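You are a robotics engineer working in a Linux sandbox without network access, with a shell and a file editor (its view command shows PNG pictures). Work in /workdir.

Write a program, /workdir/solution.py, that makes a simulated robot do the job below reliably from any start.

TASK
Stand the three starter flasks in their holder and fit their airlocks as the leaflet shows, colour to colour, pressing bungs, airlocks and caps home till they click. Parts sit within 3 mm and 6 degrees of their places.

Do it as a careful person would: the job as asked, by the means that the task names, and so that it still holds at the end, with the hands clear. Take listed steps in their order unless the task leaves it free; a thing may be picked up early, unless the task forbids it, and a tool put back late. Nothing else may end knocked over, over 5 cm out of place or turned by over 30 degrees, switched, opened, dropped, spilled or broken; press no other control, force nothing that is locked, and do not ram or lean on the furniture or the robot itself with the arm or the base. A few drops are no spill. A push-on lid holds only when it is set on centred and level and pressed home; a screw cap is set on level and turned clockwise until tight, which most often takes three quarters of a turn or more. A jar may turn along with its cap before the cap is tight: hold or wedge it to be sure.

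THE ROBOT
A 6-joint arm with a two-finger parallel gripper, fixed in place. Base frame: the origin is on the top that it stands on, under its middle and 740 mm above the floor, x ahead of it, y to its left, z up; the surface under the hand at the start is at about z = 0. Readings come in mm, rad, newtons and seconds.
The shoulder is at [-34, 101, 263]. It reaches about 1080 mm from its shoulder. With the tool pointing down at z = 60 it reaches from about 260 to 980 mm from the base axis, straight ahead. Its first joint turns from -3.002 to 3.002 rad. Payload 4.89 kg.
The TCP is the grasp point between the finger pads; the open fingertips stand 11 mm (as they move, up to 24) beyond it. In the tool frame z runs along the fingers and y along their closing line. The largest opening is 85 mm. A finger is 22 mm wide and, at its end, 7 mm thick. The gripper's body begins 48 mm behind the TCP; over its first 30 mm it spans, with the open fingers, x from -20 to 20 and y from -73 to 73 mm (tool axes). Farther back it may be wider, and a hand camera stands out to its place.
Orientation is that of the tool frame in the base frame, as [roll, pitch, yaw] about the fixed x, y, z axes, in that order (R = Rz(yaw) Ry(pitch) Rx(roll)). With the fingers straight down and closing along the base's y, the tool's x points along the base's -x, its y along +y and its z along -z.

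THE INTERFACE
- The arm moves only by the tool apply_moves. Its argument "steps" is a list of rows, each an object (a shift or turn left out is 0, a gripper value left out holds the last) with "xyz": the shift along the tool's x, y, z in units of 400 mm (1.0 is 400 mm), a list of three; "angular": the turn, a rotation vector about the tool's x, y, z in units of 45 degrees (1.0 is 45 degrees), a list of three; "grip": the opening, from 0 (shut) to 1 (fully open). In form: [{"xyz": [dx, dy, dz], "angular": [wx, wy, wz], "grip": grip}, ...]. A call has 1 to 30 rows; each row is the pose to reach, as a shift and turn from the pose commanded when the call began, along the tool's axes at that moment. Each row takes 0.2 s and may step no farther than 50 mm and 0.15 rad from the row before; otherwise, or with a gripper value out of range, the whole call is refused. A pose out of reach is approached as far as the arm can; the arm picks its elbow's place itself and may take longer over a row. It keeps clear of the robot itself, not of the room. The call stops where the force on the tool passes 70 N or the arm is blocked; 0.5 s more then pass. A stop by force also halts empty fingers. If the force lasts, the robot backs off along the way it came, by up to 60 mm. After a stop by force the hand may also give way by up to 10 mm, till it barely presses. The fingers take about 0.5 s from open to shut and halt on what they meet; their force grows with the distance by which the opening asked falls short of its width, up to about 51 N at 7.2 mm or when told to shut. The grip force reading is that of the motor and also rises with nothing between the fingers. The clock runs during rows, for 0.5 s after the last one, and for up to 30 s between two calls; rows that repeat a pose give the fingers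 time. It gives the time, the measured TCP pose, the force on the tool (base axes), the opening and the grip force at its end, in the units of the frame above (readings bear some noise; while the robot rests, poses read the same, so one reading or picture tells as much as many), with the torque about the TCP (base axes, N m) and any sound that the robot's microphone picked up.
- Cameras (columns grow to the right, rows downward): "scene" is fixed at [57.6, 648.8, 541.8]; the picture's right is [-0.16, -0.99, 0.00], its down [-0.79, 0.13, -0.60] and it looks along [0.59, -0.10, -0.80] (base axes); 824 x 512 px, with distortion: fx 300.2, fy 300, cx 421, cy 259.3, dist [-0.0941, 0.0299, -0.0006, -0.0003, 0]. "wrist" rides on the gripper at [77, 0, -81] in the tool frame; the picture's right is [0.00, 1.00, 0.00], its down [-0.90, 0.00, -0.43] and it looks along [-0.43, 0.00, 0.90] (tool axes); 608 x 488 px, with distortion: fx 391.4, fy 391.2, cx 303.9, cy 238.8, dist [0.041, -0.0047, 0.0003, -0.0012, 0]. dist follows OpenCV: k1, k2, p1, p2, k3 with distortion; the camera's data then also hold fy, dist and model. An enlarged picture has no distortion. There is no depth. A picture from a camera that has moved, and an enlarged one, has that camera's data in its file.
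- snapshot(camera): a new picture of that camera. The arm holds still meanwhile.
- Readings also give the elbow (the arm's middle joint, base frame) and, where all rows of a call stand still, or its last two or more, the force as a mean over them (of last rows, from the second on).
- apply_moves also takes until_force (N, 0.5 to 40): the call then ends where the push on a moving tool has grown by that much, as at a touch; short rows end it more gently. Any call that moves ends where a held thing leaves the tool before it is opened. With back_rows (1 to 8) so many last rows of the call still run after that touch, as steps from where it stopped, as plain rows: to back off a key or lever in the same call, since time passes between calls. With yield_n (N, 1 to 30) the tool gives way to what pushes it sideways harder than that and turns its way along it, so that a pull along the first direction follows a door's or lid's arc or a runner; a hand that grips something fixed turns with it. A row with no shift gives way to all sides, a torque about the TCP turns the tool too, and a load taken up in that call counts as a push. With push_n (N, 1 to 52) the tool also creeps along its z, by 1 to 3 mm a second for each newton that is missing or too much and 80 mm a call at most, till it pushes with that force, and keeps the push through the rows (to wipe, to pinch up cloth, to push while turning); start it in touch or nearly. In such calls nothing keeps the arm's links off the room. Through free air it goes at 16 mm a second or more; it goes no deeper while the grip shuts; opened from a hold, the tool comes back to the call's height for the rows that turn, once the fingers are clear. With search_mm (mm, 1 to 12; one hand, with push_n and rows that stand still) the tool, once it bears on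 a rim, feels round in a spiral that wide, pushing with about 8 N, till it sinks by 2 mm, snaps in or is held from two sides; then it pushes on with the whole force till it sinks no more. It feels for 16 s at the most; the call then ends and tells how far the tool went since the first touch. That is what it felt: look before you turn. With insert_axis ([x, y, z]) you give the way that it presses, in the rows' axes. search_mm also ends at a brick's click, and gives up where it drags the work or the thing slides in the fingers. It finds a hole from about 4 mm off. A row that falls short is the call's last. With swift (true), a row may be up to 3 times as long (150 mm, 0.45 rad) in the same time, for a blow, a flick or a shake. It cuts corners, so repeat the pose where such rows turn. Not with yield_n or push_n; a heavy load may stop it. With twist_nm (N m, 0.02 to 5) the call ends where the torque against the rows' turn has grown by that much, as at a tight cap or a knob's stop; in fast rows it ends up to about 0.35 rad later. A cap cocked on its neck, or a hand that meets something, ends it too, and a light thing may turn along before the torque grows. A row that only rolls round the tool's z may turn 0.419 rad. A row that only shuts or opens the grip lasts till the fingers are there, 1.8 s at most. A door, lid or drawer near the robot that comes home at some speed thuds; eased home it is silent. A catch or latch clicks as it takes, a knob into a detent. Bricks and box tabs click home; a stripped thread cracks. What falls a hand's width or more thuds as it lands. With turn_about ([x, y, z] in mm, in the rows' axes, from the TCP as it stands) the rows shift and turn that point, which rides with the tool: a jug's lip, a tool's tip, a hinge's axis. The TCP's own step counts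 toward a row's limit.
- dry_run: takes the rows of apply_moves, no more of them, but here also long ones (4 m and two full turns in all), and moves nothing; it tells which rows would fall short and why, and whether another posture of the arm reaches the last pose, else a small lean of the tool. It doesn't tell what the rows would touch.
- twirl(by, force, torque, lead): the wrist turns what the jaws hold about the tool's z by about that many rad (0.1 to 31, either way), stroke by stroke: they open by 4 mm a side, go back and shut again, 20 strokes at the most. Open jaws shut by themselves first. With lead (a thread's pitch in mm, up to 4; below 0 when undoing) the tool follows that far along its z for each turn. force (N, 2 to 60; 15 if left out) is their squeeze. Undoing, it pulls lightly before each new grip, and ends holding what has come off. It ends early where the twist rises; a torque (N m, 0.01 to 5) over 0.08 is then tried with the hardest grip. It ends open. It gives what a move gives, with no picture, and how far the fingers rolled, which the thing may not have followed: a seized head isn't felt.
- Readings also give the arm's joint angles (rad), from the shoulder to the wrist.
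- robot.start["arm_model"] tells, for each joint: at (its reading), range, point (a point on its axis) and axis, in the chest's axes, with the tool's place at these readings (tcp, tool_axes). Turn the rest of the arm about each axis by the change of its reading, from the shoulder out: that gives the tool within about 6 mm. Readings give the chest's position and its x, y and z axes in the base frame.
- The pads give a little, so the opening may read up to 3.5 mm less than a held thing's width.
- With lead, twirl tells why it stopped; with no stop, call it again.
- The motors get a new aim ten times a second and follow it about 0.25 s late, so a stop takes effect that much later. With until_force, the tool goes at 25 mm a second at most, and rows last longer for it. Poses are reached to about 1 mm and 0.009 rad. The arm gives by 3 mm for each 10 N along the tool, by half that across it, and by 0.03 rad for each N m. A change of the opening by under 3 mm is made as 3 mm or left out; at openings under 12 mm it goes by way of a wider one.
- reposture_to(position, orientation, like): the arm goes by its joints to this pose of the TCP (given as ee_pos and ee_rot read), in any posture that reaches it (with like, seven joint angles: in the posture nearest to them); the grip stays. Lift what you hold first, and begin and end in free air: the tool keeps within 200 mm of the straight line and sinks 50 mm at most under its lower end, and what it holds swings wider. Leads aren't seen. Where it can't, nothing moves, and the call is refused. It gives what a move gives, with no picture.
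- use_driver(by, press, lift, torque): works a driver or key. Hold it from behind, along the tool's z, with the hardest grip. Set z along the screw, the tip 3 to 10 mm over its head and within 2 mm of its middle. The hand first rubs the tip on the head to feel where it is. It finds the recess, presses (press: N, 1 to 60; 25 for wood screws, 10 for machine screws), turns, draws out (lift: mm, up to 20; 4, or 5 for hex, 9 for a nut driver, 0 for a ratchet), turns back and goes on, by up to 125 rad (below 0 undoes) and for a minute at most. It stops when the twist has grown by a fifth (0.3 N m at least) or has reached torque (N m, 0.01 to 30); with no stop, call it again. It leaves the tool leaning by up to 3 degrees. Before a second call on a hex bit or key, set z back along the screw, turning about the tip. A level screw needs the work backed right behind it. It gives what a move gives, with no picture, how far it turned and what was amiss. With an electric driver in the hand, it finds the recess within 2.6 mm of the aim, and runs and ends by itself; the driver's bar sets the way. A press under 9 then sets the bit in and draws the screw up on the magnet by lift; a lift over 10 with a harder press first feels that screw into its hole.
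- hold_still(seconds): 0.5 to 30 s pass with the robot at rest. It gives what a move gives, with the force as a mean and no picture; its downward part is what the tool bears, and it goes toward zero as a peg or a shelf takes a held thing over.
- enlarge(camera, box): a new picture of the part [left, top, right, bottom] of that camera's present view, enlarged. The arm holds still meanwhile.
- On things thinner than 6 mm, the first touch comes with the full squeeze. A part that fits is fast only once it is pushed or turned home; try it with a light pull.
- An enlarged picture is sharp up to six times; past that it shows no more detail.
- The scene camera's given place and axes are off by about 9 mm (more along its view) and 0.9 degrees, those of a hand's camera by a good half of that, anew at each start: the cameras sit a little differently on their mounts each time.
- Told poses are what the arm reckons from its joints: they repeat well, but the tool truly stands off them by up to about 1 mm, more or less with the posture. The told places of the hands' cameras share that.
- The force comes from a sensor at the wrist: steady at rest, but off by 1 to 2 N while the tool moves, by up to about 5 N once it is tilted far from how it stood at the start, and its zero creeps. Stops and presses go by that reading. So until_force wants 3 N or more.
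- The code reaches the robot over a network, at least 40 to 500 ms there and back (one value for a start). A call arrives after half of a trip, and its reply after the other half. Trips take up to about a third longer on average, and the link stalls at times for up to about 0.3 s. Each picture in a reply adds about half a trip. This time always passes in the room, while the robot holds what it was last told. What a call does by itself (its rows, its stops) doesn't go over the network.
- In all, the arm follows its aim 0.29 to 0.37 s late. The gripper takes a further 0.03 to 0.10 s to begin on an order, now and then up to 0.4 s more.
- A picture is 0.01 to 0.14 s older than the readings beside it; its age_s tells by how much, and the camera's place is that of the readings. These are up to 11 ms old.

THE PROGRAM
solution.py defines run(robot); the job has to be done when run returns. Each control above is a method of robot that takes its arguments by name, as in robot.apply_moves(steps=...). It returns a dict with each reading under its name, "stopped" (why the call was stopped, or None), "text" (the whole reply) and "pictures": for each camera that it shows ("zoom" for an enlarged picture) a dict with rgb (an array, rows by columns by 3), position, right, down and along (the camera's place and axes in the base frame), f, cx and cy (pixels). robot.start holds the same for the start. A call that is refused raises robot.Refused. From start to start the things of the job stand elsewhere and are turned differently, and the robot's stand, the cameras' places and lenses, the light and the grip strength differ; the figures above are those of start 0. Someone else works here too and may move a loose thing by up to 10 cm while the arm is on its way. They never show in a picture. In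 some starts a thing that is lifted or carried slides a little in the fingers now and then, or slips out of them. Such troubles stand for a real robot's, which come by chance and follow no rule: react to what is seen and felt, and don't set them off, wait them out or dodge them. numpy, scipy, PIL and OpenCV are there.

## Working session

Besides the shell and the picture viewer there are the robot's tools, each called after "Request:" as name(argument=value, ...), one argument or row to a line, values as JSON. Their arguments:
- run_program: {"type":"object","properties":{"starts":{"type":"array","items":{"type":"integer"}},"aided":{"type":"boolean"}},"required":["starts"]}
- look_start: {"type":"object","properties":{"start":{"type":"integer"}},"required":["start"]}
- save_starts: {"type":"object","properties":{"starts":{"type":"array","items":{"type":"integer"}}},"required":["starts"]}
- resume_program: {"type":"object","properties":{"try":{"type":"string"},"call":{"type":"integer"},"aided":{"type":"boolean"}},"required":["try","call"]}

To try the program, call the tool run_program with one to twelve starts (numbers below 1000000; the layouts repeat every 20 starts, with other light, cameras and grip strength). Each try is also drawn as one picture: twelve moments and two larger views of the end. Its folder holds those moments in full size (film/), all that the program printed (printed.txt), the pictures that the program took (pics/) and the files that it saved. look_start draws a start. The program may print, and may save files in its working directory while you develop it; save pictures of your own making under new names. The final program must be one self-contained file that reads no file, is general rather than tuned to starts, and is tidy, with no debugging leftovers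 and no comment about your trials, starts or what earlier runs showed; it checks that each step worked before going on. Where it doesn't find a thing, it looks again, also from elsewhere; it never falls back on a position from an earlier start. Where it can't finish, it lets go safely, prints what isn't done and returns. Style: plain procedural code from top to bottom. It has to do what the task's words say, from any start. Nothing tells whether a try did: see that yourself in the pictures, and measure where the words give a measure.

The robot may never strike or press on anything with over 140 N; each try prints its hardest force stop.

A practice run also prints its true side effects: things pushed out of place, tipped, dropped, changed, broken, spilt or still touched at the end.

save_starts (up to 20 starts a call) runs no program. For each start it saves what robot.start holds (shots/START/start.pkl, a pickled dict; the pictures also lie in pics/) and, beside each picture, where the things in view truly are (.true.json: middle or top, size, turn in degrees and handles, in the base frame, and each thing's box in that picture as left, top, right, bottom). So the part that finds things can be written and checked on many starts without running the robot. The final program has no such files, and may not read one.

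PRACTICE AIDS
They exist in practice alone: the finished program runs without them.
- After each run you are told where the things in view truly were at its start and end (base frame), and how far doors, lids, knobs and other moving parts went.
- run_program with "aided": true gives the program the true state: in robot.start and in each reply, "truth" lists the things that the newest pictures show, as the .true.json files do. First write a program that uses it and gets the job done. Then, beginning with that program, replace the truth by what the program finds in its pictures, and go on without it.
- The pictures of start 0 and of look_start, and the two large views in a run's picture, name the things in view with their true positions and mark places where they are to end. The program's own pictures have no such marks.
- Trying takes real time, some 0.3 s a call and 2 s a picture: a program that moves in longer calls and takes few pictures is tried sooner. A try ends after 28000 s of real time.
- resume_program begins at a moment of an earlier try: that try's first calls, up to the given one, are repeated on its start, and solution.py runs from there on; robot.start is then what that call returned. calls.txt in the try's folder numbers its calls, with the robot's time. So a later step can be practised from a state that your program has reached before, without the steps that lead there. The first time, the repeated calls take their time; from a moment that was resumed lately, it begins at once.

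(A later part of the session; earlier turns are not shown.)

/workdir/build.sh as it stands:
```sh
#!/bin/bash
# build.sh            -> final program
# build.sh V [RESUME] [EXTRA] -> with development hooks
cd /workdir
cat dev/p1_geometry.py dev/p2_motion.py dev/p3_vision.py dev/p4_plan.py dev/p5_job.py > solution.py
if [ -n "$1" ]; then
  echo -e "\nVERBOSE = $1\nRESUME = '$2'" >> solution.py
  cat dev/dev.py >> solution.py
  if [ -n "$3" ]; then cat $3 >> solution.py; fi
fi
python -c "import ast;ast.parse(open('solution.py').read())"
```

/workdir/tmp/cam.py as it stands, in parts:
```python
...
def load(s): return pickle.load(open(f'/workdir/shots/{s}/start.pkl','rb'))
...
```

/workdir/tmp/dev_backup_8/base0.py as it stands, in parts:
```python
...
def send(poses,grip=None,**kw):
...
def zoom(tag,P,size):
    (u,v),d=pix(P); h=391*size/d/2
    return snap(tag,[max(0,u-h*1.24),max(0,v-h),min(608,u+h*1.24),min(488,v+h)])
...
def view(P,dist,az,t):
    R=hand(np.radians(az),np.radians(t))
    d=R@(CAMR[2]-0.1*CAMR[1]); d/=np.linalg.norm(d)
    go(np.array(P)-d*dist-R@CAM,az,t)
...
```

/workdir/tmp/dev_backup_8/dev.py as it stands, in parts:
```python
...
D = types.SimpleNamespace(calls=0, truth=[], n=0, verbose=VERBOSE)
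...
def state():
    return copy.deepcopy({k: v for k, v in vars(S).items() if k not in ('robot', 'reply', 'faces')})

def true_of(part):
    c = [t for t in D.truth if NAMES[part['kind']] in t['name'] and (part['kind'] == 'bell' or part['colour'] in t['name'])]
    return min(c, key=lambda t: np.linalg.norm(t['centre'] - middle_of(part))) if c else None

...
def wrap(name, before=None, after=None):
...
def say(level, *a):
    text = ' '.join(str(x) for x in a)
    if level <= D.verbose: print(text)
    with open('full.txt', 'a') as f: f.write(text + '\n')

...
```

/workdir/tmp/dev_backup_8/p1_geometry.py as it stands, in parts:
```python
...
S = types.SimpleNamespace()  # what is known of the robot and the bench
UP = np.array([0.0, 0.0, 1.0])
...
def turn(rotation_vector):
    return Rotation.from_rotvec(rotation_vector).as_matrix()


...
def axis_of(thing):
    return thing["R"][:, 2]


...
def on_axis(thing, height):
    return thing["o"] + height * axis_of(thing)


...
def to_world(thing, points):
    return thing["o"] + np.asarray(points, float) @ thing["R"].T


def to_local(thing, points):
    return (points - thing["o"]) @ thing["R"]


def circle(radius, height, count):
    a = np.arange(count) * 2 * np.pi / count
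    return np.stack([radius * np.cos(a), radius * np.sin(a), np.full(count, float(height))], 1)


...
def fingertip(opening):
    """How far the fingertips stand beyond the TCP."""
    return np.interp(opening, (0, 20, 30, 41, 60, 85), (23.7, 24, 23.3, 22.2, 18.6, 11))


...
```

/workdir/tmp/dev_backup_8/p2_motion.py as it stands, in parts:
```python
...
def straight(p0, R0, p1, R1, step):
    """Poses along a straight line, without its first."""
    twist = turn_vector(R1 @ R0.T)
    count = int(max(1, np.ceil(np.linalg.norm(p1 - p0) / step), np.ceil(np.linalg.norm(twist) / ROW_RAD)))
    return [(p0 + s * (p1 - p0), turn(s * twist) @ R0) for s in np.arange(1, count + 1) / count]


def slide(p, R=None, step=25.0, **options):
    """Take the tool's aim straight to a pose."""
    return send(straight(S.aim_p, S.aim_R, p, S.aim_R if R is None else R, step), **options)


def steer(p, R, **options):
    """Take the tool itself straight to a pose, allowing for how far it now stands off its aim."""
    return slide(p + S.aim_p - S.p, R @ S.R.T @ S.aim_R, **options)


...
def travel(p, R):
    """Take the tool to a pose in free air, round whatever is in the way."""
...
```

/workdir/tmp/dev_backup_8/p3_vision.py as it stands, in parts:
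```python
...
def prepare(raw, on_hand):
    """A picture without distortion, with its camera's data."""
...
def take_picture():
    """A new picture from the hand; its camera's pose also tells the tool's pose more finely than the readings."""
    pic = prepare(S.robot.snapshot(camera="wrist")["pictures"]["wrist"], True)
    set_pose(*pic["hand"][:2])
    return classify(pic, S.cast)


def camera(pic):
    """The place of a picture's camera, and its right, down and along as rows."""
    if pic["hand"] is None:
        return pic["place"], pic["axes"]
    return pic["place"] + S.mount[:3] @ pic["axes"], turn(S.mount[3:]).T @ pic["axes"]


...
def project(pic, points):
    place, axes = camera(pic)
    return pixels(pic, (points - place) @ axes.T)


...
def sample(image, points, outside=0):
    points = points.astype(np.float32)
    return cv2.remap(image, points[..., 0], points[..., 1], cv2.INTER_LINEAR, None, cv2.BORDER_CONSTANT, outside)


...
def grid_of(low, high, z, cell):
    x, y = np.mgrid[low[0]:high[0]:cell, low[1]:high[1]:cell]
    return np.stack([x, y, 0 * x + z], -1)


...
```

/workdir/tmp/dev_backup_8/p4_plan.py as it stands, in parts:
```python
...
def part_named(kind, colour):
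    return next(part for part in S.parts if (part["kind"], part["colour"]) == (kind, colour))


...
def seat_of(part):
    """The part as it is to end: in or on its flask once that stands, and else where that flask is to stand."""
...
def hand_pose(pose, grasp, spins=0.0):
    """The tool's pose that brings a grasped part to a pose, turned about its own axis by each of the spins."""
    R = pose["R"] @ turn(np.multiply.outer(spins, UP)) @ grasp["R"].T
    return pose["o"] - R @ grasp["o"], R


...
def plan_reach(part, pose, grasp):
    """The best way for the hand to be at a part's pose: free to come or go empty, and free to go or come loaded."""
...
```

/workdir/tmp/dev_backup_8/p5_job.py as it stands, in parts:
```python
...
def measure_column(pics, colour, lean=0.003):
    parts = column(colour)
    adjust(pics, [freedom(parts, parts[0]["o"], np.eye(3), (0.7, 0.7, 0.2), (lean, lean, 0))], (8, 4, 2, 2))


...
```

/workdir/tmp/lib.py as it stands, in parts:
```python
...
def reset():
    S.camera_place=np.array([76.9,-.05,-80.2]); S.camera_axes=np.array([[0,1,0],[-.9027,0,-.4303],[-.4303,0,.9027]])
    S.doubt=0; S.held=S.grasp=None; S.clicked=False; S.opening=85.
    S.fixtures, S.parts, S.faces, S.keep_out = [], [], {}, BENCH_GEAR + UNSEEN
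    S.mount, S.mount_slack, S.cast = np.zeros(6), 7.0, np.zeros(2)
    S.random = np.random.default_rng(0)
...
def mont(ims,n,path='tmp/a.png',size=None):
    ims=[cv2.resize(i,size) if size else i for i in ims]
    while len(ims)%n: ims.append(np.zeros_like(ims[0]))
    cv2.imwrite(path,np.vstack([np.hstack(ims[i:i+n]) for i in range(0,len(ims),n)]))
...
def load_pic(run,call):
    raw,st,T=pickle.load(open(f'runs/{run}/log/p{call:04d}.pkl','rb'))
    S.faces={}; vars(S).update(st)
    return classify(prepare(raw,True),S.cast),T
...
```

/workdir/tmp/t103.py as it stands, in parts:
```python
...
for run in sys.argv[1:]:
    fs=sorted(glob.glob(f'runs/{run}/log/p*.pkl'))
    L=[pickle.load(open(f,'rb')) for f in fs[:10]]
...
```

```bash
cd /workdir; cat > tmp/x_nudge.py <<'E'

def top_look(part, tag):
    seat = seat_of(part)
    axis = axis_of(seat)
    pics = view(on_axis(seat, 42), 200, along=axis)
    measure_column(pics, part['colour'])
    seat = seat_of(part)
    c = project(pics[0], on_axis(seat, 42))
    z = S.robot.enlarge(camera='wrist', box=[int(c[0] - 70), int(c[1] - 70), int(c[0] + 70), int(c[1] + 70)])
    t = true_of(part); a = true_of(part_named('airlock', part['colour']))
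    say(0, tag, D.calls, 'true bell - airlock', t and a and np.array(t['centre']) - a['centre'] - 8 * axis, t and t['tilt'], 'px', c, 'cam', to_local(seat, camera(pics[0])[0]))

_given_up = given_up
def given_up(part):
    return part['colour'] != 'yellow' or part['kind'] == 'cap' or _given_up(part)

def finish():
    pickle.dump(state(), open(f'log/c{D.calls:04d}.pkl', 'wb')); say(0, 'checkpoint', D.calls)
    experiment()

def experiment():
    part = part_named('bell', 'yellow')
    top_look(part, 'first')
    for trial, (dx, dy, twist) in enumerate([(2, 0, 0), (-2, 0, 0), (0, 2, 0), (0, -2, 0), (2, 0, 0.25), (-2, 0, 0.25)]):
        seat = seat_of(part); axis = axis_of(seat); top = on_axis(seat, 42)
        tip = np.array([0, 15 + 5, fingertip(30)])
        push = dict(part, o=tip + 42 * UP, R=turn([0, np.pi, 0]), width=30)
        way = plan_reach(part, seat, push)
        p, R0 = hand_pose(seat, push, way['spin'])
        S.opening = 30
        start = top - R0 @ (np.array([dx, dy, 0]) / 2)
        travel(start + 46 * axis - R0 @ tip, R0)
        take_picture()
        steer(start + 22 * axis - R0 @ tip, R0)
        rest = S.force
        if not steer(start + 3 * axis - R0 @ tip, R0, until_force=3):
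            say(0, 'met', to_local(seat, S.p + S.R @ tip), S.force - rest)
        else:
            for k in range(10):
                slide(S.aim_p - 0.7 * axis)
                say(1, '  down', to_local(seat, S.p + S.R @ tip), (S.force - rest) @ S.R)
                if (S.force - rest) @ axis > 2: break
            say(0, '  touch', to_local(seat, S.p + S.R @ tip), (S.force - rest) @ S.R)
            p0, Rr = S.aim_p, S.aim_R
            pivot = p0 + Rr @ tip
            poses = []
            for k, s in enumerate((0.5, 1, 0, -1, 0, 1, 0, -1, -0.5, 0)):
                T = turn(s * twist * axis)
                poses.append((pivot + T @ (p0 - pivot) + Rr @ np.array([dx, dy, 0]) * (k + 1) / 10, T @ Rr))
            send(straight(p0, Rr, *poses[0], 5) + [q for a, b in zip(poses, poses[1:]) for q in straight(*a, *b, 5)])
            say(0, '  dragged', (dx, dy, twist), 'world', Rr @ np.array([dx, dy, 0]), to_local(seat, S.p + S.R @ tip), (S.force - rest) @ S.R)
            take_picture()
        slide(S.aim_p + 3 * axis, step=0.7)
        slide(S.aim_p + 40 * axis)
        top_look(part, 'after')
E
./build.sh 0 "" tmp/x_nudge.py
```

```text
(no output)
```

Request:
run_program(
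  starts=[1073],
  aided=true,
)

```text
start 1073: the program ran to its end; ended at 291 s after 192 calls; force stops 0; side effects: none; picture: runs/097_start1073/film.png
truly, at the start (base frame, mm): red taped flask middle [454.0, -373.0, 70.0], turned 126.0 degrees; white airlock bell middle [853.0, -164.0, 21.0], turned 16.0 degrees; yellow taped flask middle [347.0, -58.0, 70.0], turned 53.0 degrees; white airlock bell middle [583.0, -59.0, 21.0], turned -167.0 degrees; blue taped flask middle [249.0, -245.0, 70.0], turned -23.0 degrees; white airlock bell middle [861.0, -274.0, 21.0], turned 100.0 degrees; red bung middle [680.0, -389.0, 16.0], turned 139.0 degrees; red banded airlock middle [658.0, -45.0, 17.0], turned -41.0 degrees; red dust cap middle [663.0, -299.0, 6.0], turned -72.0 degrees; yellow bung middle [824.0, -409.0, 16.0], turned 103.0 degrees; yellow banded airlock middle [691.0, -133.0, 17.0], turned 74.0 degrees; yellow dust cap middle [779.0, -340.0, 6.0], turned 35.0 degrees; blue bung middle [728.0, -211.0, 16.0], turned -170.0 degrees; blue banded airlock middle [806.0, -90.0, 17.0], turned 172.0 degrees; blue dust cap middle [841.0, 59.0, 6.0], turned -59.0 degrees; airlock leaflet middle [487.0, 129.0, 133.0], turned -4.0 degrees
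truly, at the end (base frame, mm): red taped flask middle [454.0, -373.0, 70.0], turned 126.0 degrees; white airlock bell middle [499.0, -188.0, 187.0], turned 0.0 degrees; yellow taped flask middle [493.0, -191.0, 78.0], turned 81.0 degrees; white airlock bell middle [583.0, -59.0, 21.0], turned -167.0 degrees; blue taped flask middle [249.0, -245.0, 70.0], turned -23.0 degrees; white airlock bell middle [861.0, -274.0, 21.0], turned 100.0 degrees; red bung middle [680.0, -389.0, 16.0], turned 139.0 degrees; red banded airlock middle [658.0, -45.0, 17.0], turned -41.0 degrees; red dust cap middle [663.0, -299.0, 6.0], turned -72.0 degrees; yellow bung middle [497.0, -187.0, 144.0], turned 103.0 degrees; yellow banded airlock middle [499.0, -185.0, 179.0], turned -116.0 degrees; yellow dust cap middle [779.0, -340.0, 6.0], turned 35.0 degrees; blue bung middle [728.0, -211.0, 16.0], turned -170.0 degrees; blue banded airlock middle [806.0, -90.0, 17.0], turned 172.0 degrees; blue dust cap middle [841.0, 59.0, 6.0], turned -59.0 degrees; airlock leaflet middle [487.0, 129.0, 133.0], turned -4.0 degrees
checkpoint 97
first 100 true bell - airlock [-0.5 -0.4  0. ] 4 px [307.7 197.1] cam [ -0.5  -1.9 239.2]
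  touch [ 0.8  1.3 42.5] [ 0.   0.1 -2.7]
  dragged (2, 0, 0) world [-0.2 -2.   0.1] [ 0.1 -0.4 43.2] [-1.5 -0.6 -4. ]
after 116 true bell - airlock [-1.5 -0.4  0. ] 4 px [307.2 194.1] cam [ -0.6  -0.  239.1]
  touch [-0.2 -1.5 42.8] [-0.4  0.1 -3.3]
  dragged (-2, 0, 0) world [ 0.2  2.  -0.1] [-0.4  0.7 43. ] [ 0.1 -0.2 -0.5]
after 130 true bell - airlock [-1.5 -1.4  0. ] 4 px [310.2 199.5] cam [  1.3  -4.3 239.1]
  touch [ 1.2  0.3 42.5] [ 0.1 -0.2 -2.6]
  dragged (0, 2, 0) world [-2.   0.3  0.1] [-0.2  0.5 42.7] [-0.6 -0.6 -3.8]
after 145 true bell - airlock [-1.5 -1.4  0. ] 4 px [309.6 197. ] cam [  1.6  -3.5 238.9]
  touch [-0.2 -0.2 42.3] [-0.2 -0.2 -2.1]
  dragged (0, -2, 0) world [ 2.  -0.2 -0.1] [ 0.5 -0.4 42.7] [ 0.7  0.7 -3.4]
after 160 true bell - airlock [-0.5 -0.4  0. ] 4 px [306.8 195.6] cam [  0.2  -2.  239.4]
  touch [-0.1  1.2 42.2] [ 0.1 -0.3 -2.6]
  dragged (2, 0, 0.25) world [-0.2 -2.   0.1] [-0.6 -1.1 42.2] [ 0.2 -0.1 -2.4]
after 176 true bell - airlock [-1.5 -2.4  0. ] 4 px [309.2 196.7] cam [  1.5  -3.6 238.8]
  touch [ 0.4 -1.6 42.1] [ 0.4 -0.1 -2.2]
  dragged (-2, 0, 0.25) world [ 0.2  2.  -0.1] [ 0.3 -0.1 42.1] [ 1.4  0.4 -2.4]
after 192 true bell - airlock [-0.5 -3.4  0. ] 4 px [307.5 195.5] cam [  0.7  -3.4 238.8]
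Not done: red flask, blue flask, red bung, blue bung, red airlock, blue airlock, red bell, blue bell, red cap, yellow cap, blue cap
```

```bash
cd /workdir; ls runs/097_start1073/pics | grep png | tail -32 | tr '\n' ' '; python - <<'E'
exec(open('/workdir/tmp/lib.py').read())
import glob
z=sorted(glob.glob('runs/097_start1073/pics/*zoom.png'))
w=sorted(glob.glob('runs/097_start1073/pics/*wrist.png'))
ims=[cv2.resize(cv2.imread(f),(400,400)) for f in z]+[cv2.resize(cv2.imread(w[-2])[150:450,150:450],(400,400))]
mont(ims,4)
E
```

```text
077_wrist.png 084_wrist.png 096_wrist.png 099_wrist.png 106_wrist.png 118_wrist.png 120_wrist.png 121_zoom.png 123_wrist.png 133_wrist.png 138_wrist.png 139_zoom.png 141_wrist.png 149_wrist.png 153_wrist.png 154_zoom.png 156_wrist.png 165_wrist.png 169_wrist.png 170_zoom.png 172_wrist.png 181_wrist.png 185_wrist.png 186_zoom.png 189_wrist.png 198_wrist.png 203_wrist.png 204_zoom.png 206_wrist.png 216_wrist.png 220_wrist.png 221_zoom.png 
```

View /workdir/tmp/a.png

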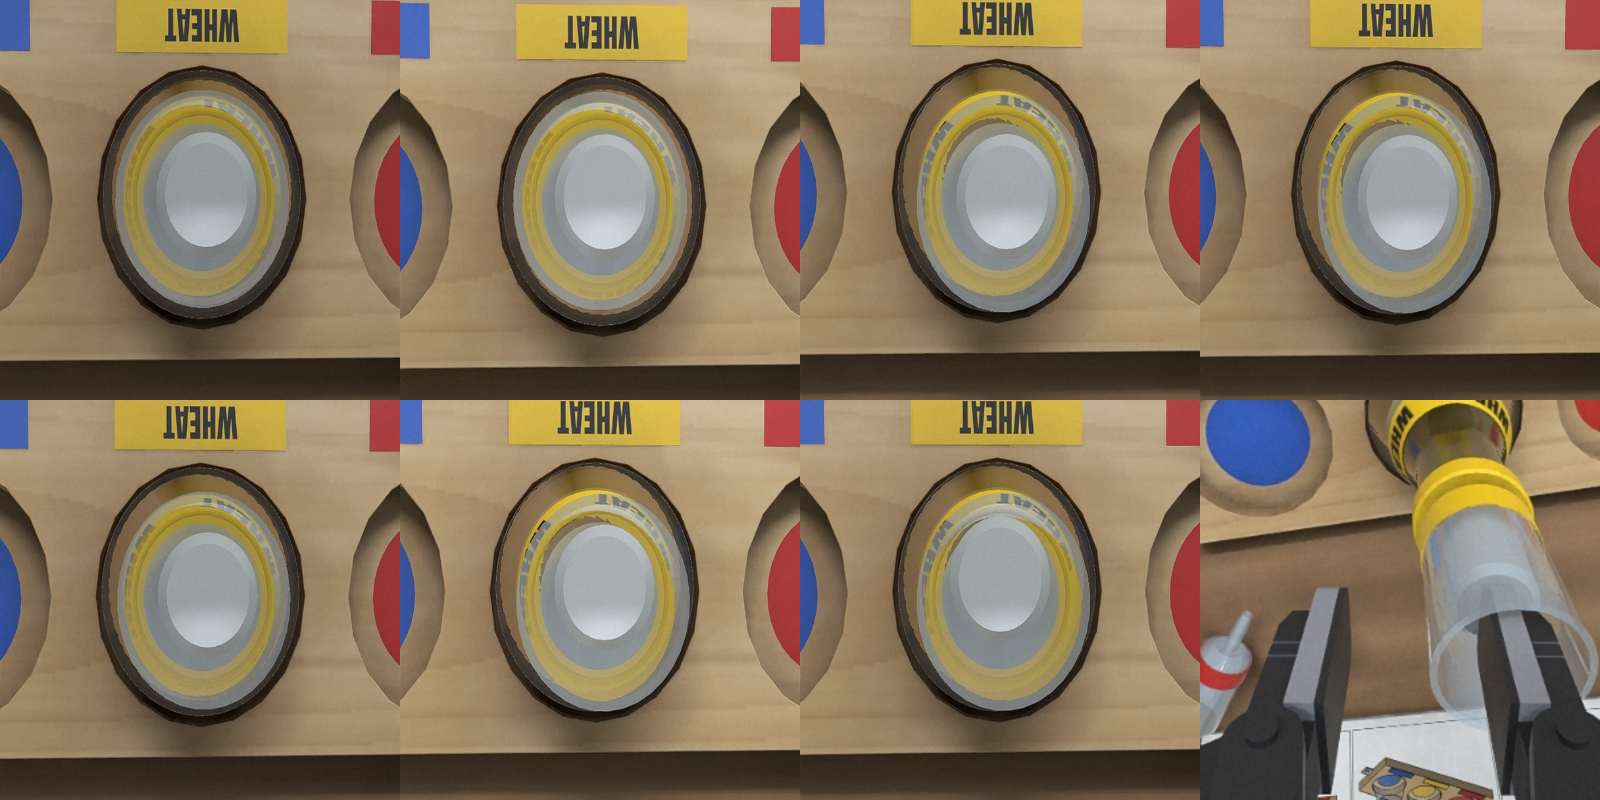

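```bash
cd /workdir; cat > tmp/t114.py <<'E'
exec(open('/workdir/tmp/lib.py').read())
import glob,json
reset()
run=sys.argv[1]
def profile(pic, seat, h, centre=(0,0), radii=np.arange(6,20,0.5)):
    return np.array([np.median(sample(pic['rgb'], project(pic, to_world(seat, circle(r,h,48)+(*centre,0)))[None])[0],0) for r in radii])
def ring(pic, seat, r, h, gap=0.6):
    grid = grid_of((-5,-5),(5.1,5.1),0,0.2).reshape(-1,1,3)
    a,b=(sample(pic['rgb'][...,2], project(pic, to_world(seat, grid+circle(r+s*gap,h,48)))) for s in (-1,1))
    sc=np.tanh((a-b)/12).mean(1)
    return grid[sc.argmax(),0,:2], sc.max()
fs=sorted(glob.glob(f'runs/{run}/log/p*.pkl'))
zs=sorted(glob.glob(f'runs/{run}/pics/*zoom.json'))
k=0
for f in fs:
    pic,T=load_pic(run,int(f[-8:-4]))
    part=part_named('bell','yellow') if S.parts else None
    if not part or part['state']!='fitted': continue
    seat=seat_of(part)
    cam=to_local(seat,camera(pic)[0])
    if cam[2]<200: continue
    measure_column([pic],'yellow'); seat=seat_of(part)
    j=json.load(open(zs[k])); j['rgb']=cv2.imread(zs[k].replace('.json','.png'))[:,:,::-1]; k+=1
    if k==1: print({a:b for a,b in j.items() if a!='rgb'}, j['rgb'].shape)
    z=prepare(j,True)
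    print(f[-8:-4], 'top',*ring(pic,seat,9,42),'zoom',*ring(z,seat,9,42),'rim',*ring(pic,seat,17,60),*ring(z,seat,17,60), 'floor', *ring(pic,seat,15.6,1))
    if k==1:
        print(np.c_[np.arange(6,20,0.5),profile(z,seat,42,ring(z,seat,9,42)[0]),profile(z,seat,60)].round(1))
E
python tmp/t114.py 097_start1073
```

```text
{'position': [513.1, -177.9, 407.5], 'right': [-0.9982, 0.0012, 0.0602], 'down': [0.0049, 0.998, 0.063], 'along': [-0.06, 0.0632, -0.9962], 'f': 1362.3, 'cx': 292.9, 'cy': 388.0, 'age_s': 0.051} (486, 608, 3)
0097 top [-0.8  0.4] 0.58274144 zoom [-2.4  5. ] 0.5184545 rim [0. 0.] 0.95234346 [-0.2 -0.2] 0.99930334 floor [0.2 1.2] 0.5798164
[[  6.  148.4 153.2 155.4 150.6 155.6 157.3]
 [  6.5 145.1 150.6 152.6 151.6 155.9 158. ]
 [  7.  139.7 144.  145.3 149.  154.  155.3]
 [  7.5 148.6 141.2 139.6 148.4 153.  155.1]
 [  8.  148.8 140.6 135.  147.5 152.1 153.8]
 [  8.5 149.6 141.4 134.9 138.3 142.4 144. ]
 [  9.  148.4 139.9 132.9 133.1 138.1 139.9]
 [  9.5 147.8 136.2 132.4 128.9 133.6 134.2]
 [ 10.  148.7 138.4 131.3 126.  130.1 132.6]
 [ 10.5 148.5 138.6 130.  124.7 129.6 130.3]
 [ 11.  148.5 141.  123.2 123.7 128.4 127.8]
 [ 11.5 148.1 135.6 111.4 134.  132.7 110.5]
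 [ 12.  148.1 136.6 122.3 151.1 136.3  85.7]
 [ 12.5 146.6 134.1 122.5 154.6 137.9  73.8]
 [ 13.  137.7 132.5 122.7 153.1 135.8  62.7]
 [ 13.5 137.  135.3 119.5 148.3 128.7  55.1]
 [ 14.  133.9 132.5 117.3 155.7 136.1  59.5]
 [ 14.5 136.3 132.3 107.  155.6 137.9  73.4]
 [ 15.  132.5 129.9  99.5 149.7 137.8  91. ]
 [ 15.5 128.7 128.   86.1 137.4 132.2 108.2]
 [ 16.  128.8 127.5  81.4 130.8 129.9 113.7]
 [ 16.5 127.1 125.5  65.7 127.1 124.9 113.9]
 [ 17.  127.2 123.3  63.7 126.1 122.7 115.3]
 [ 17.5 126.7 123.2  63.3 108.1  88.2  56.8]
 [ 18.  122.7 113.3  62.2  62.5  52.6  43.2]
 [ 18.5 124.8 108.3  63.6  61.   53.5  42.6]
 [ 19.  126.4 114.2  58.8  56.3  50.1  42.3]
 [ 19.5 126.1 108.8  56.8  46.8  41.6  37.6]]
0099 top [-1.2 -1.8] 0.56049794 zoom [-0.6 -0.8] 0.52093196 rim [ 0.  -0.4] 0.9951355 [ 0.2 -1. ] 0.9997144 floor [0.4 0.6] 0.96681863
0115 top [-1.  -1.4] 0.6361013 zoom [-1.8  2. ] 0.53704387 rim [0.  0.2] 0.9970959 [-1.4  2.2] 0.9994696 floor [0.4 1.4] 0.9772313
0129 top [-1.4 -1.8] 0.58653903 zoom [-3.6  5. ] 0.49356255 rim [-0.2 -0.4] 0.9888627 [-1.2  0.8] 0.9998204 floor [0.2 0.6] 0.9690649
0144 top [-1.4 -1.8] 0.56914073 zoom [-1.6  4.6] 0.49067655 rim [-0.4 -0.2] 0.985689 [-0.2 -0.4] 0.99940807 floor [0.2 0.4] 0.96685743
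0159 top [-1.2 -2. ] 0.64668816 zoom [-3.2  4.6] 0.49256817 rim [ 0.  -0.4] 0.9988397 [-0.8  0.4] 0.99984044 floor [0.6 0.4] 0.9753163
0175 top [-1.  -3.2] 0.6344229 zoom [ 0.2 -2.8] 0.47430697 rim [-0.2 -0.4] 0.9914019 [-0.4  0.2] 0.99957305 floor [0.4 0.4] 0.9739806Traceback (most recent call last):
  File "/workdir/tmp/t114.py", line 23, in <module>
    j=json.load(open(zs[k])); j['rgb']=cv2.imread(zs[k].replace('.json','.png'))[:,:,::-1]; k+=1
                     ~~^^^
IndexError: list index out of range
```

```bash
cd /workdir; cat > tmp/x_nudge.py <<'E'

def ring_offset(pic, seat, radii, h):
    grid = grid_of((-5, -5), (5.1, 5.1), 0, 0.2).reshape(-1, 1, 3)
    score = 0
    for r, hh in zip(radii, h):
        a, b = (sample(pic['rgb'][..., 2], project(pic, to_world(seat, grid + circle(r + s * 0.6, hh, 48)))) for s in (-1, 1))
        score = score + np.tanh(abs(a - b) / 12).mean(1)
    return grid[score.argmax(), 0] @ seat['R'].T

def top_look(part, tag):
    seat = seat_of(part)
    axis = axis_of(seat)
    pics = view(on_axis(seat, 42), 200, along=axis)
    measure_column(pics, part['colour'])
    seat = seat_of(part)
    off = ring_offset(pics[0], seat, (9, 11), (42, 40)) - ring_offset(pics[0], seat, (17.05,), (60,))
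    t = true_of(part); a = true_of(part_named('airlock', part['colour']))
    say(1, tag, D.calls, 'true', t and a and np.array(t['centre']) - a['centre'] - 8 * axis, t and t['tilt'], 'seen', off)
    return off, t and t['yaw']

_given_up = given_up
def given_up(part):
    return part['colour'] != 'yellow' or part['kind'] == 'cap' or _given_up(part)

def finish():
    pickle.dump(state(), open(f'log/c{D.calls:04d}.pkl', 'wb')); say(0, 'checkpoint', D.calls)
    experiment()

def experiment():
    part = part_named('bell', 'yellow')
    off, yaw = top_look(part, 'first')
    for trial, (d, lean, alpha) in enumerate([(d, lean, 0.2) for lean in (1.5, 2.5) for d in ((0, 1, 0), (0, -1, 0), (1, 0, 0), (-1, 0, 0))] * 2):
        seat = seat_of(part); axis = axis_of(seat); top = on_axis(seat, 42)
        tip = np.array([0, 15 + 5, fingertip(30)])
        push = dict(part, o=tip + 42 * UP, R=turn([0, np.pi, 0]), width=30)
        way = plan_reach(part, seat, push)
        p, R0 = hand_pose(seat, push, way['spin'])
        S.opening = 30
        d = R0 @ d
        m = np.cross(d, axis)
        sign = -1 if m @ off > 0 else 1
        m, alpha = m * sign, alpha * sign
        start = top - lean * d / 2 - m * abs(alpha) * 11 / 2
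        travel(start + 46 * axis - R0 @ tip, R0)
        steer(start + 22 * axis - R0 @ tip, R0)
        rest = S.force
        if not steer(start + 1.5 * axis - R0 @ tip, R0, until_force=3):
            say(0, 'met', to_local(seat, S.p + S.R @ tip), S.force - rest)
        else:
            for k in range(10):
                slide(S.aim_p - 0.7 * axis)
                if (S.force - rest) @ axis > 2: break
            a0 = S.p + S.R @ tip
            p0, Rr = S.aim_p, S.aim_R
            pivot = top + off + 11 * d
            slide(p0 + lean * d, step=0.8)
            a1, f1 = S.p + S.R @ tip, S.force - rest
            poses = [(pivot + turn(s * alpha * axis) @ (p0 + lean * d - pivot), turn(s * alpha * axis) @ Rr) for s in (0.25, 0.5, 0.75, 1, 1)]
            send(poses)
            a2, f2 = S.p + S.R @ tip, S.force - rest
            send([(S.aim_p + s * (-lean * d + 1.5 * axis), S.aim_R) for s in (0.33, 0.67, 1, 1)])
        slide(S.aim_p + 40 * axis)
        new, yaw2 = top_look(part, 'after')
        F = np.array([m, d, axis]).T
        say(0, trial, (d @ R0).round(0), lean, 'finger', (a1 - a0) @ F, (a2 - a0) @ F, 'F', f1 @ F, f2 @ F, 'bell', off @ F[:, :2], 'moved', (new - off) @ F[:, :2], 'yaw', yaw and yaw2 and (yaw2 - yaw) * sign)
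        off, yaw = new, yaw2
E
./build.sh 0 "" tmp/x_nudge.py
```

```text
(no output)
```

Request:
run_program(
  starts=[1073],
  aided=true,
)

```text
start 1073: the program ran to its end; ended at 454 s after 304 calls; force stops 0; side effects: none; picture: runs/098_start1073/film.png
truly, at the start (base frame, mm): red taped flask middle [454.0, -373.0, 70.0], turned 126.0 degrees; white airlock bell middle [853.0, -164.0, 21.0], turned 16.0 degrees; yellow taped flask middle [347.0, -58.0, 70.0], turned 53.0 degrees; white airlock bell middle [583.0, -59.0, 21.0], turned -167.0 degrees; blue taped flask middle [249.0, -245.0, 70.0], turned -23.0 degrees; white airlock bell middle [861.0, -274.0, 21.0], turned 100.0 degrees; red bung middle [680.0, -389.0, 16.0], turned 139.0 degrees; red banded airlock middle [658.0, -45.0, 17.0], turned -41.0 degrees; red dust cap middle [663.0, -299.0, 6.0], turned -72.0 degrees; yellow bung middle [824.0, -409.0, 16.0], turned 103.0 degrees; yellow banded airlock middle [691.0, -133.0, 17.0], turned 74.0 degrees; yellow dust cap middle [779.0, -340.0, 6.0], turned 35.0 degrees; blue bung middle [728.0, -211.0, 16.0], turned -170.0 degrees; blue banded airlock middle [806.0, -90.0, 17.0], turned 172.0 degrees; blue dust cap middle [841.0, 59.0, 6.0], turned -59.0 degrees; airlock leaflet middle [487.0, 129.0, 133.0], turned -4.0 degrees
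truly, at the end (base frame, mm): red taped flask middle [454.0, -373.0, 70.0], turned 126.0 degrees; white airlock bell middle [502.0, -184.0, 187.0], turned 15.0 degrees; yellow taped flask middle [494.0, -192.0, 78.0], turned 81.0 degrees; white airlock bell middle [583.0, -59.0, 21.0], turned -167.0 degrees; blue taped flask middle [249.0, -245.0, 70.0], turned -23.0 degrees; white airlock bell middle [861.0, -274.0, 21.0], turned 100.0 degrees; red bung middle [680.0, -389.0, 16.0], turned 139.0 degrees; red banded airlock middle [658.0, -45.0, 17.0], turned -41.0 degrees; red dust cap middle [663.0, -299.0, 6.0], turned -72.0 degrees; yellow bung middle [498.0, -189.0, 144.0], turned 103.0 degrees; yellow banded airlock middle [500.0, -188.0, 179.0], turned -117.0 degrees; yellow dust cap middle [779.0, -340.0, 6.0], turned 35.0 degrees; blue bung middle [728.0, -211.0, 16.0], turned -170.0 degrees; blue banded airlock middle [806.0, -90.0, 17.0], turned 172.0 degrees; blue dust cap middle [841.0, 59.0, 6.0], turned -59.0 degrees; airlock leaflet middle [487.0, 129.0, 133.0], turned -4.0 degrees
checkpoint 98
0 [0. 1. 0.] 1.5 finger [0.1 1.6 0. ] [ 2.5  2.5 -0.1] F [ 0.7 -1.1  2.8] [-0.1 -0.6  2.2] bell [-2.8  1.2] moved [4.1 1.1] yaw 11.0
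1 [-0. -1. -0.] 1.5 finger [-0.3  1.   0.4] [1.7 1.3 0.2] F [-0.  -0.3  1.1] [0.1 0.1 2.5] bell [-1.3 -2.4] moved [4.8 0. ] yaw 12.0
2 [ 1.  0. -0.] 1.5 finger [-0.1  1.  -0.1] [ 2.3  2.4 -0.1] F [-0.2 -1.9  3.6] [-1.2 -0.8  2.6] bell [-2.4  3.5] moved [1.  0.3] yaw 6.0
3 [-1. -0.  0.] 1.5 finger [-0.2  0.5  0.1] [ 0.3  0.8 -0.1] F [-0.6 -0.6  2.9] [-0.7 -1.2  3.3] bell [-1.3 -3.8] moved [ 0.7 -0.9] yaw 11.0
4 [0. 1. 0.] 2.5 finger [-0.1  2.2  0.2] [1.4 3.3 0.6] F [ 0.6 -1.4  3. ] [ 0.5 -0.7  2.8] bell [-4.7  0.6] moved [3.7 0.9] yaw 11.0
5 [-0. -1. -0.] 2.5 finger [-0.4  2.1  0.2] [1.1 2.3 0.2] F [-0.5 -0.6  3.2] [-0.7 -0.5  3.5] bell [-1.  -1.5] moved [2.3 0.5] yaw 11.0
6 [ 1.  0. -0.] 2.5 finger [-0.   2.3  0.8] [1.7 2.8 0.3] F [ 0.8 -2.5  4.8] [ 0.1 -1.5  2.4] bell [-1.  -1.3] moved [1.7 0.6] yaw 10.0
7 [-1. -0.  0.] 2.5 finger [0.1 1.4 0.2] [1.9 2.3 0.1] F [ 1.3 -1.2  2.8] [-0.5  0.6  2.8] bell [-0.7  0.7] moved [0.8 1.3] yaw 9.0
8 [0. 1. 0.] 1.5 finger [-0.1  0.4  0.1] [2.  1.5 0.3] F [-0.9 -0.4  3.1] [-1.  -0.9  3.2] bell [-2.   0.1] moved [ 0.8 -0.3] yaw 4.0
9 [-0. -1. -0.] 1.5 finger [-0.4  1.6 -0.1] [ 1.6  1.  -0.1] F [-0.1 -1.   2.9] [ 0.4 -0.2  2.3] bell [-1.2  0.2] moved [1.8 1.6] yaw 11.0
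10 [ 1.  0. -0.] 1.5 finger [-0.2  0.8 -0.1] [1.6 1.4 0.1] F [ 0.  -1.   3.6] [-0.2 -1.7  4.8] bell [-1.9  0.6] moved [1.9 2.1] yaw 9.0
11 [-1. -0.  0.] 1.5 finger [-0.1  0.6  0.1] [1.  0.8 0.6] F [ 0.  -0.5  2.6] [-0.5 -0.8  2.6] bell [-0.1 -2.6] moved [ 1.2 -1.5] yaw 11.0
12 [0. 1. 0.] 2.5 finger [-0.   2.1  0.2] [1.  3.4 0.2] F [ 0.9 -0.5  3.8] [ 1.1 -0.7  3.6] bell [-4.1 -1.1] moved [1.4 1.8] yaw 11.0
13 [-0. -1. -0.] 2.5 finger [0.1 1.6 0.1] [1.6 2.9 0.5] F [-0.3 -1.1  3.3] [-0.4 -0.3  2.7] bell [-2.7 -0.7] moved [5.3 0.1] yaw 11.0
14 [ 1.  0. -0.] 2.5 finger [0.  1.9 0.7] [2.1 2.7 0.7] F [ 0.9 -2.   3.9] [ 0.8 -1.6  3.3] bell [-0.5 -2.6] moved [1.9 0.8] yaw 10.0
15 [-1. -0.  0.] 2.5 finger [ 1.   1.6 -0. ] [2.6 2.8 0.1] F [ 0.6 -1.1  3.7] [-0.1 -0.1  3.1] bell [-1.4  1.8] moved [0.8 1.5] yaw 8.0
Not done: red flask, blue flask, red bung, blue bung, red airlock, blue airlock, red bell, blue bell, red cap, yellow cap, blue cap
```

```bash
cd /workdir; grep -E "^(first|after)" runs/098_start1073/full.txt; python - <<'E'
import pickle,glob,numpy as np
last=None
for f in sorted(glob.glob('/workdir/runs/098_start1073/log/p*.pkl'))[-19:]:
    raw,st,T=pickle.load(open(f,'rb'))
    print(f[-8:-4],[(t['name'].split()[-1],list(t['centre']),t['tilt']) for t in T if t['name'].startswith('yellow') and t['centre'][2]>70 and 'bung' not in t['name']])
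E
```

```text
first 100 true [-0.5 -0.5  0. ] 4 seen [-1.6 -2.6  0.2]
after 112 true [-2.5  0.5  0. ] 4 seen [-2.2  1.6  0. ]
after 123 true [-1.4 -1.5  0. ] 4 seen [-2.8 -3.2  0.3]
after 135 true [-1.4 -0.5  0. ] 4 seen [-1.8 -3.6  0.3]
after 148 true [ 0.5 -2.4  0. ] 4 seen [-1.2 -4.6  0.3]
after 161 true [-1.5 -0.5  0. ] 4 seen [-1.6 -0.8  0.1]
after 173 true [-1.4  1.5  0. ] 4 seen [-0.8  1.4 -0. ]
after 185 true [0.5 0.6 0. ] 4 seen [ 0.8  0.6 -0.1]
after 197 true [-0.5  1.6  0. ] 4 seen [ 0.2  2.  -0.1]
after 210 true [0.5 0.6 0. ] 4 seen [ 0.4  1.2 -0.1]
after 223 true [ 1.5 -1.4  0. ] 4 seen [ 1.8 -0.8 -0.1]
after 236 true [ 0.5 -0.4  0. ] 4 seen [-0.4 -2.6  0.2]
after 249 true [ 1.5 -1.4  0. ] 4 seen [ 0.6 -4.2  0.2]
after 263 true [-0.4 -0.4  0. ] 4 seen [-1.  -2.6  0.2]
after 276 true [-0.5  2.6  0. ] 4 seen [-0.2  2.6 -0.1]
after 290 true [1.5 0.6 0. ] 4 seen [ 1.6  1.6 -0.2]
after 304 true [1.5 3.6 0. ] 4 seen [ 1.   3.2 -0.2]
0086 [('flask', [493.0, -191.0, 78.0], 4), ('airlock', [499.0, -186.0, 179.0], 4)]
0098 [('flask', [493.0, -191.0, 78.0], 4), ('airlock', [499.0, -186.0, 179.0], 4)]
0100 [('flask', [493.0, -191.0, 78.0], 4), ('airlock', [499.0, -186.0, 179.0], 4)]
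0112 [('flask', [493.0, -191.0, 78.0], 4), ('airlock', [499.0, -185.0, 179.0], 4)]
0123 [('flask', [493.0, -191.0, 78.0], 4), ('airlock', [499.0, -185.0, 179.0], 4)]
0135 [('flask', [494.0, -191.0, 78.0], 4), ('airlock', [500.0, -187.0, 179.0], 4)]
0148 [('flask', [493.0, -191.0, 78.0], 4), ('airlock', [499.0, -186.0, 179.0], 4)]
0161 [('flask', [493.0, -191.0, 78.0], 4), ('airlock', [499.0, -186.0, 179.0], 4)]
0173 [('flask', [494.0, -191.0, 78.0], 4), ('airlock', [500.0, -187.0, 179.0], 4)]
0185 [('flask', [494.0, -191.0, 78.0], 4), ('airlock', [500.0, -187.0, 179.0], 4)]
0197 [('flask', [494.0, -191.0, 78.0], 4), ('airlock', [500.0, -186.0, 179.0], 4)]
0210 [('flask', [494.0, -191.0, 78.0], 4), ('airlock', [500.0, -186.0, 179.0], 4)]
0223 [('flask', [494.0, -191.0, 78.0], 4), ('airlock', [500.0, -186.0, 179.0], 4)]
0236 [('flask', [494.0, -191.0, 78.0], 4), ('airlock', [500.0, -187.0, 179.0], 4)]
0249 [('flask', [494.0, -191.0, 78.0], 4), ('airlock', [499.0, -186.0, 179.0], 4)]
0263 [('flask', [494.0, -191.0, 78.0], 4), ('airlock', [500.0, -186.0, 179.0], 4)]
0276 [('flask', [494.0, -191.0, 78.0], 4), ('airlock', [500.0, -187.0, 179.0], 4)]
0290 [('flask', [494.0, -192.0, 78.0], 4), ('airlock', [500.0, -187.0, 179.0], 4)]
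0304 [('flask', [494.0, -192.0, 78.0], 4), ('airlock', [500.0, -188.0, 179.0], 4)]
```

```bash
cd /workdir; cat > tmp/x_top.py <<'E'

def top_look(part):
    seat = seat_of(part)
    axis = axis_of(seat)
    pics = view(on_axis(seat, 42), 200, along=axis)
    if not pics:
        say(0, 'no view', part['colour']); return
    raw, T, st = D.raw, D.truth, state()
    c = project(pics[0], on_axis(seat, 42))
    z = S.robot.enlarge(camera='wrist', box=[int(c[0] - 65), int(c[1] - 52), int(c[0] + 65), int(c[1] + 52)])['pictures']['zoom']
    pickle.dump((raw, z, st, T, part['colour']), open(f'log/z{D.calls:04d}.pkl', 'wb'))

wrap('check_column', after=lambda out, part: part['kind'] == 'bell' and top_look(part))
_given_up = given_up
def given_up(part):
    return part['kind'] == 'cap' or _given_up(part)
def finish(): pass
E
./build.sh 0 "" tmp/x_top.py
```

```text
(no output)
```

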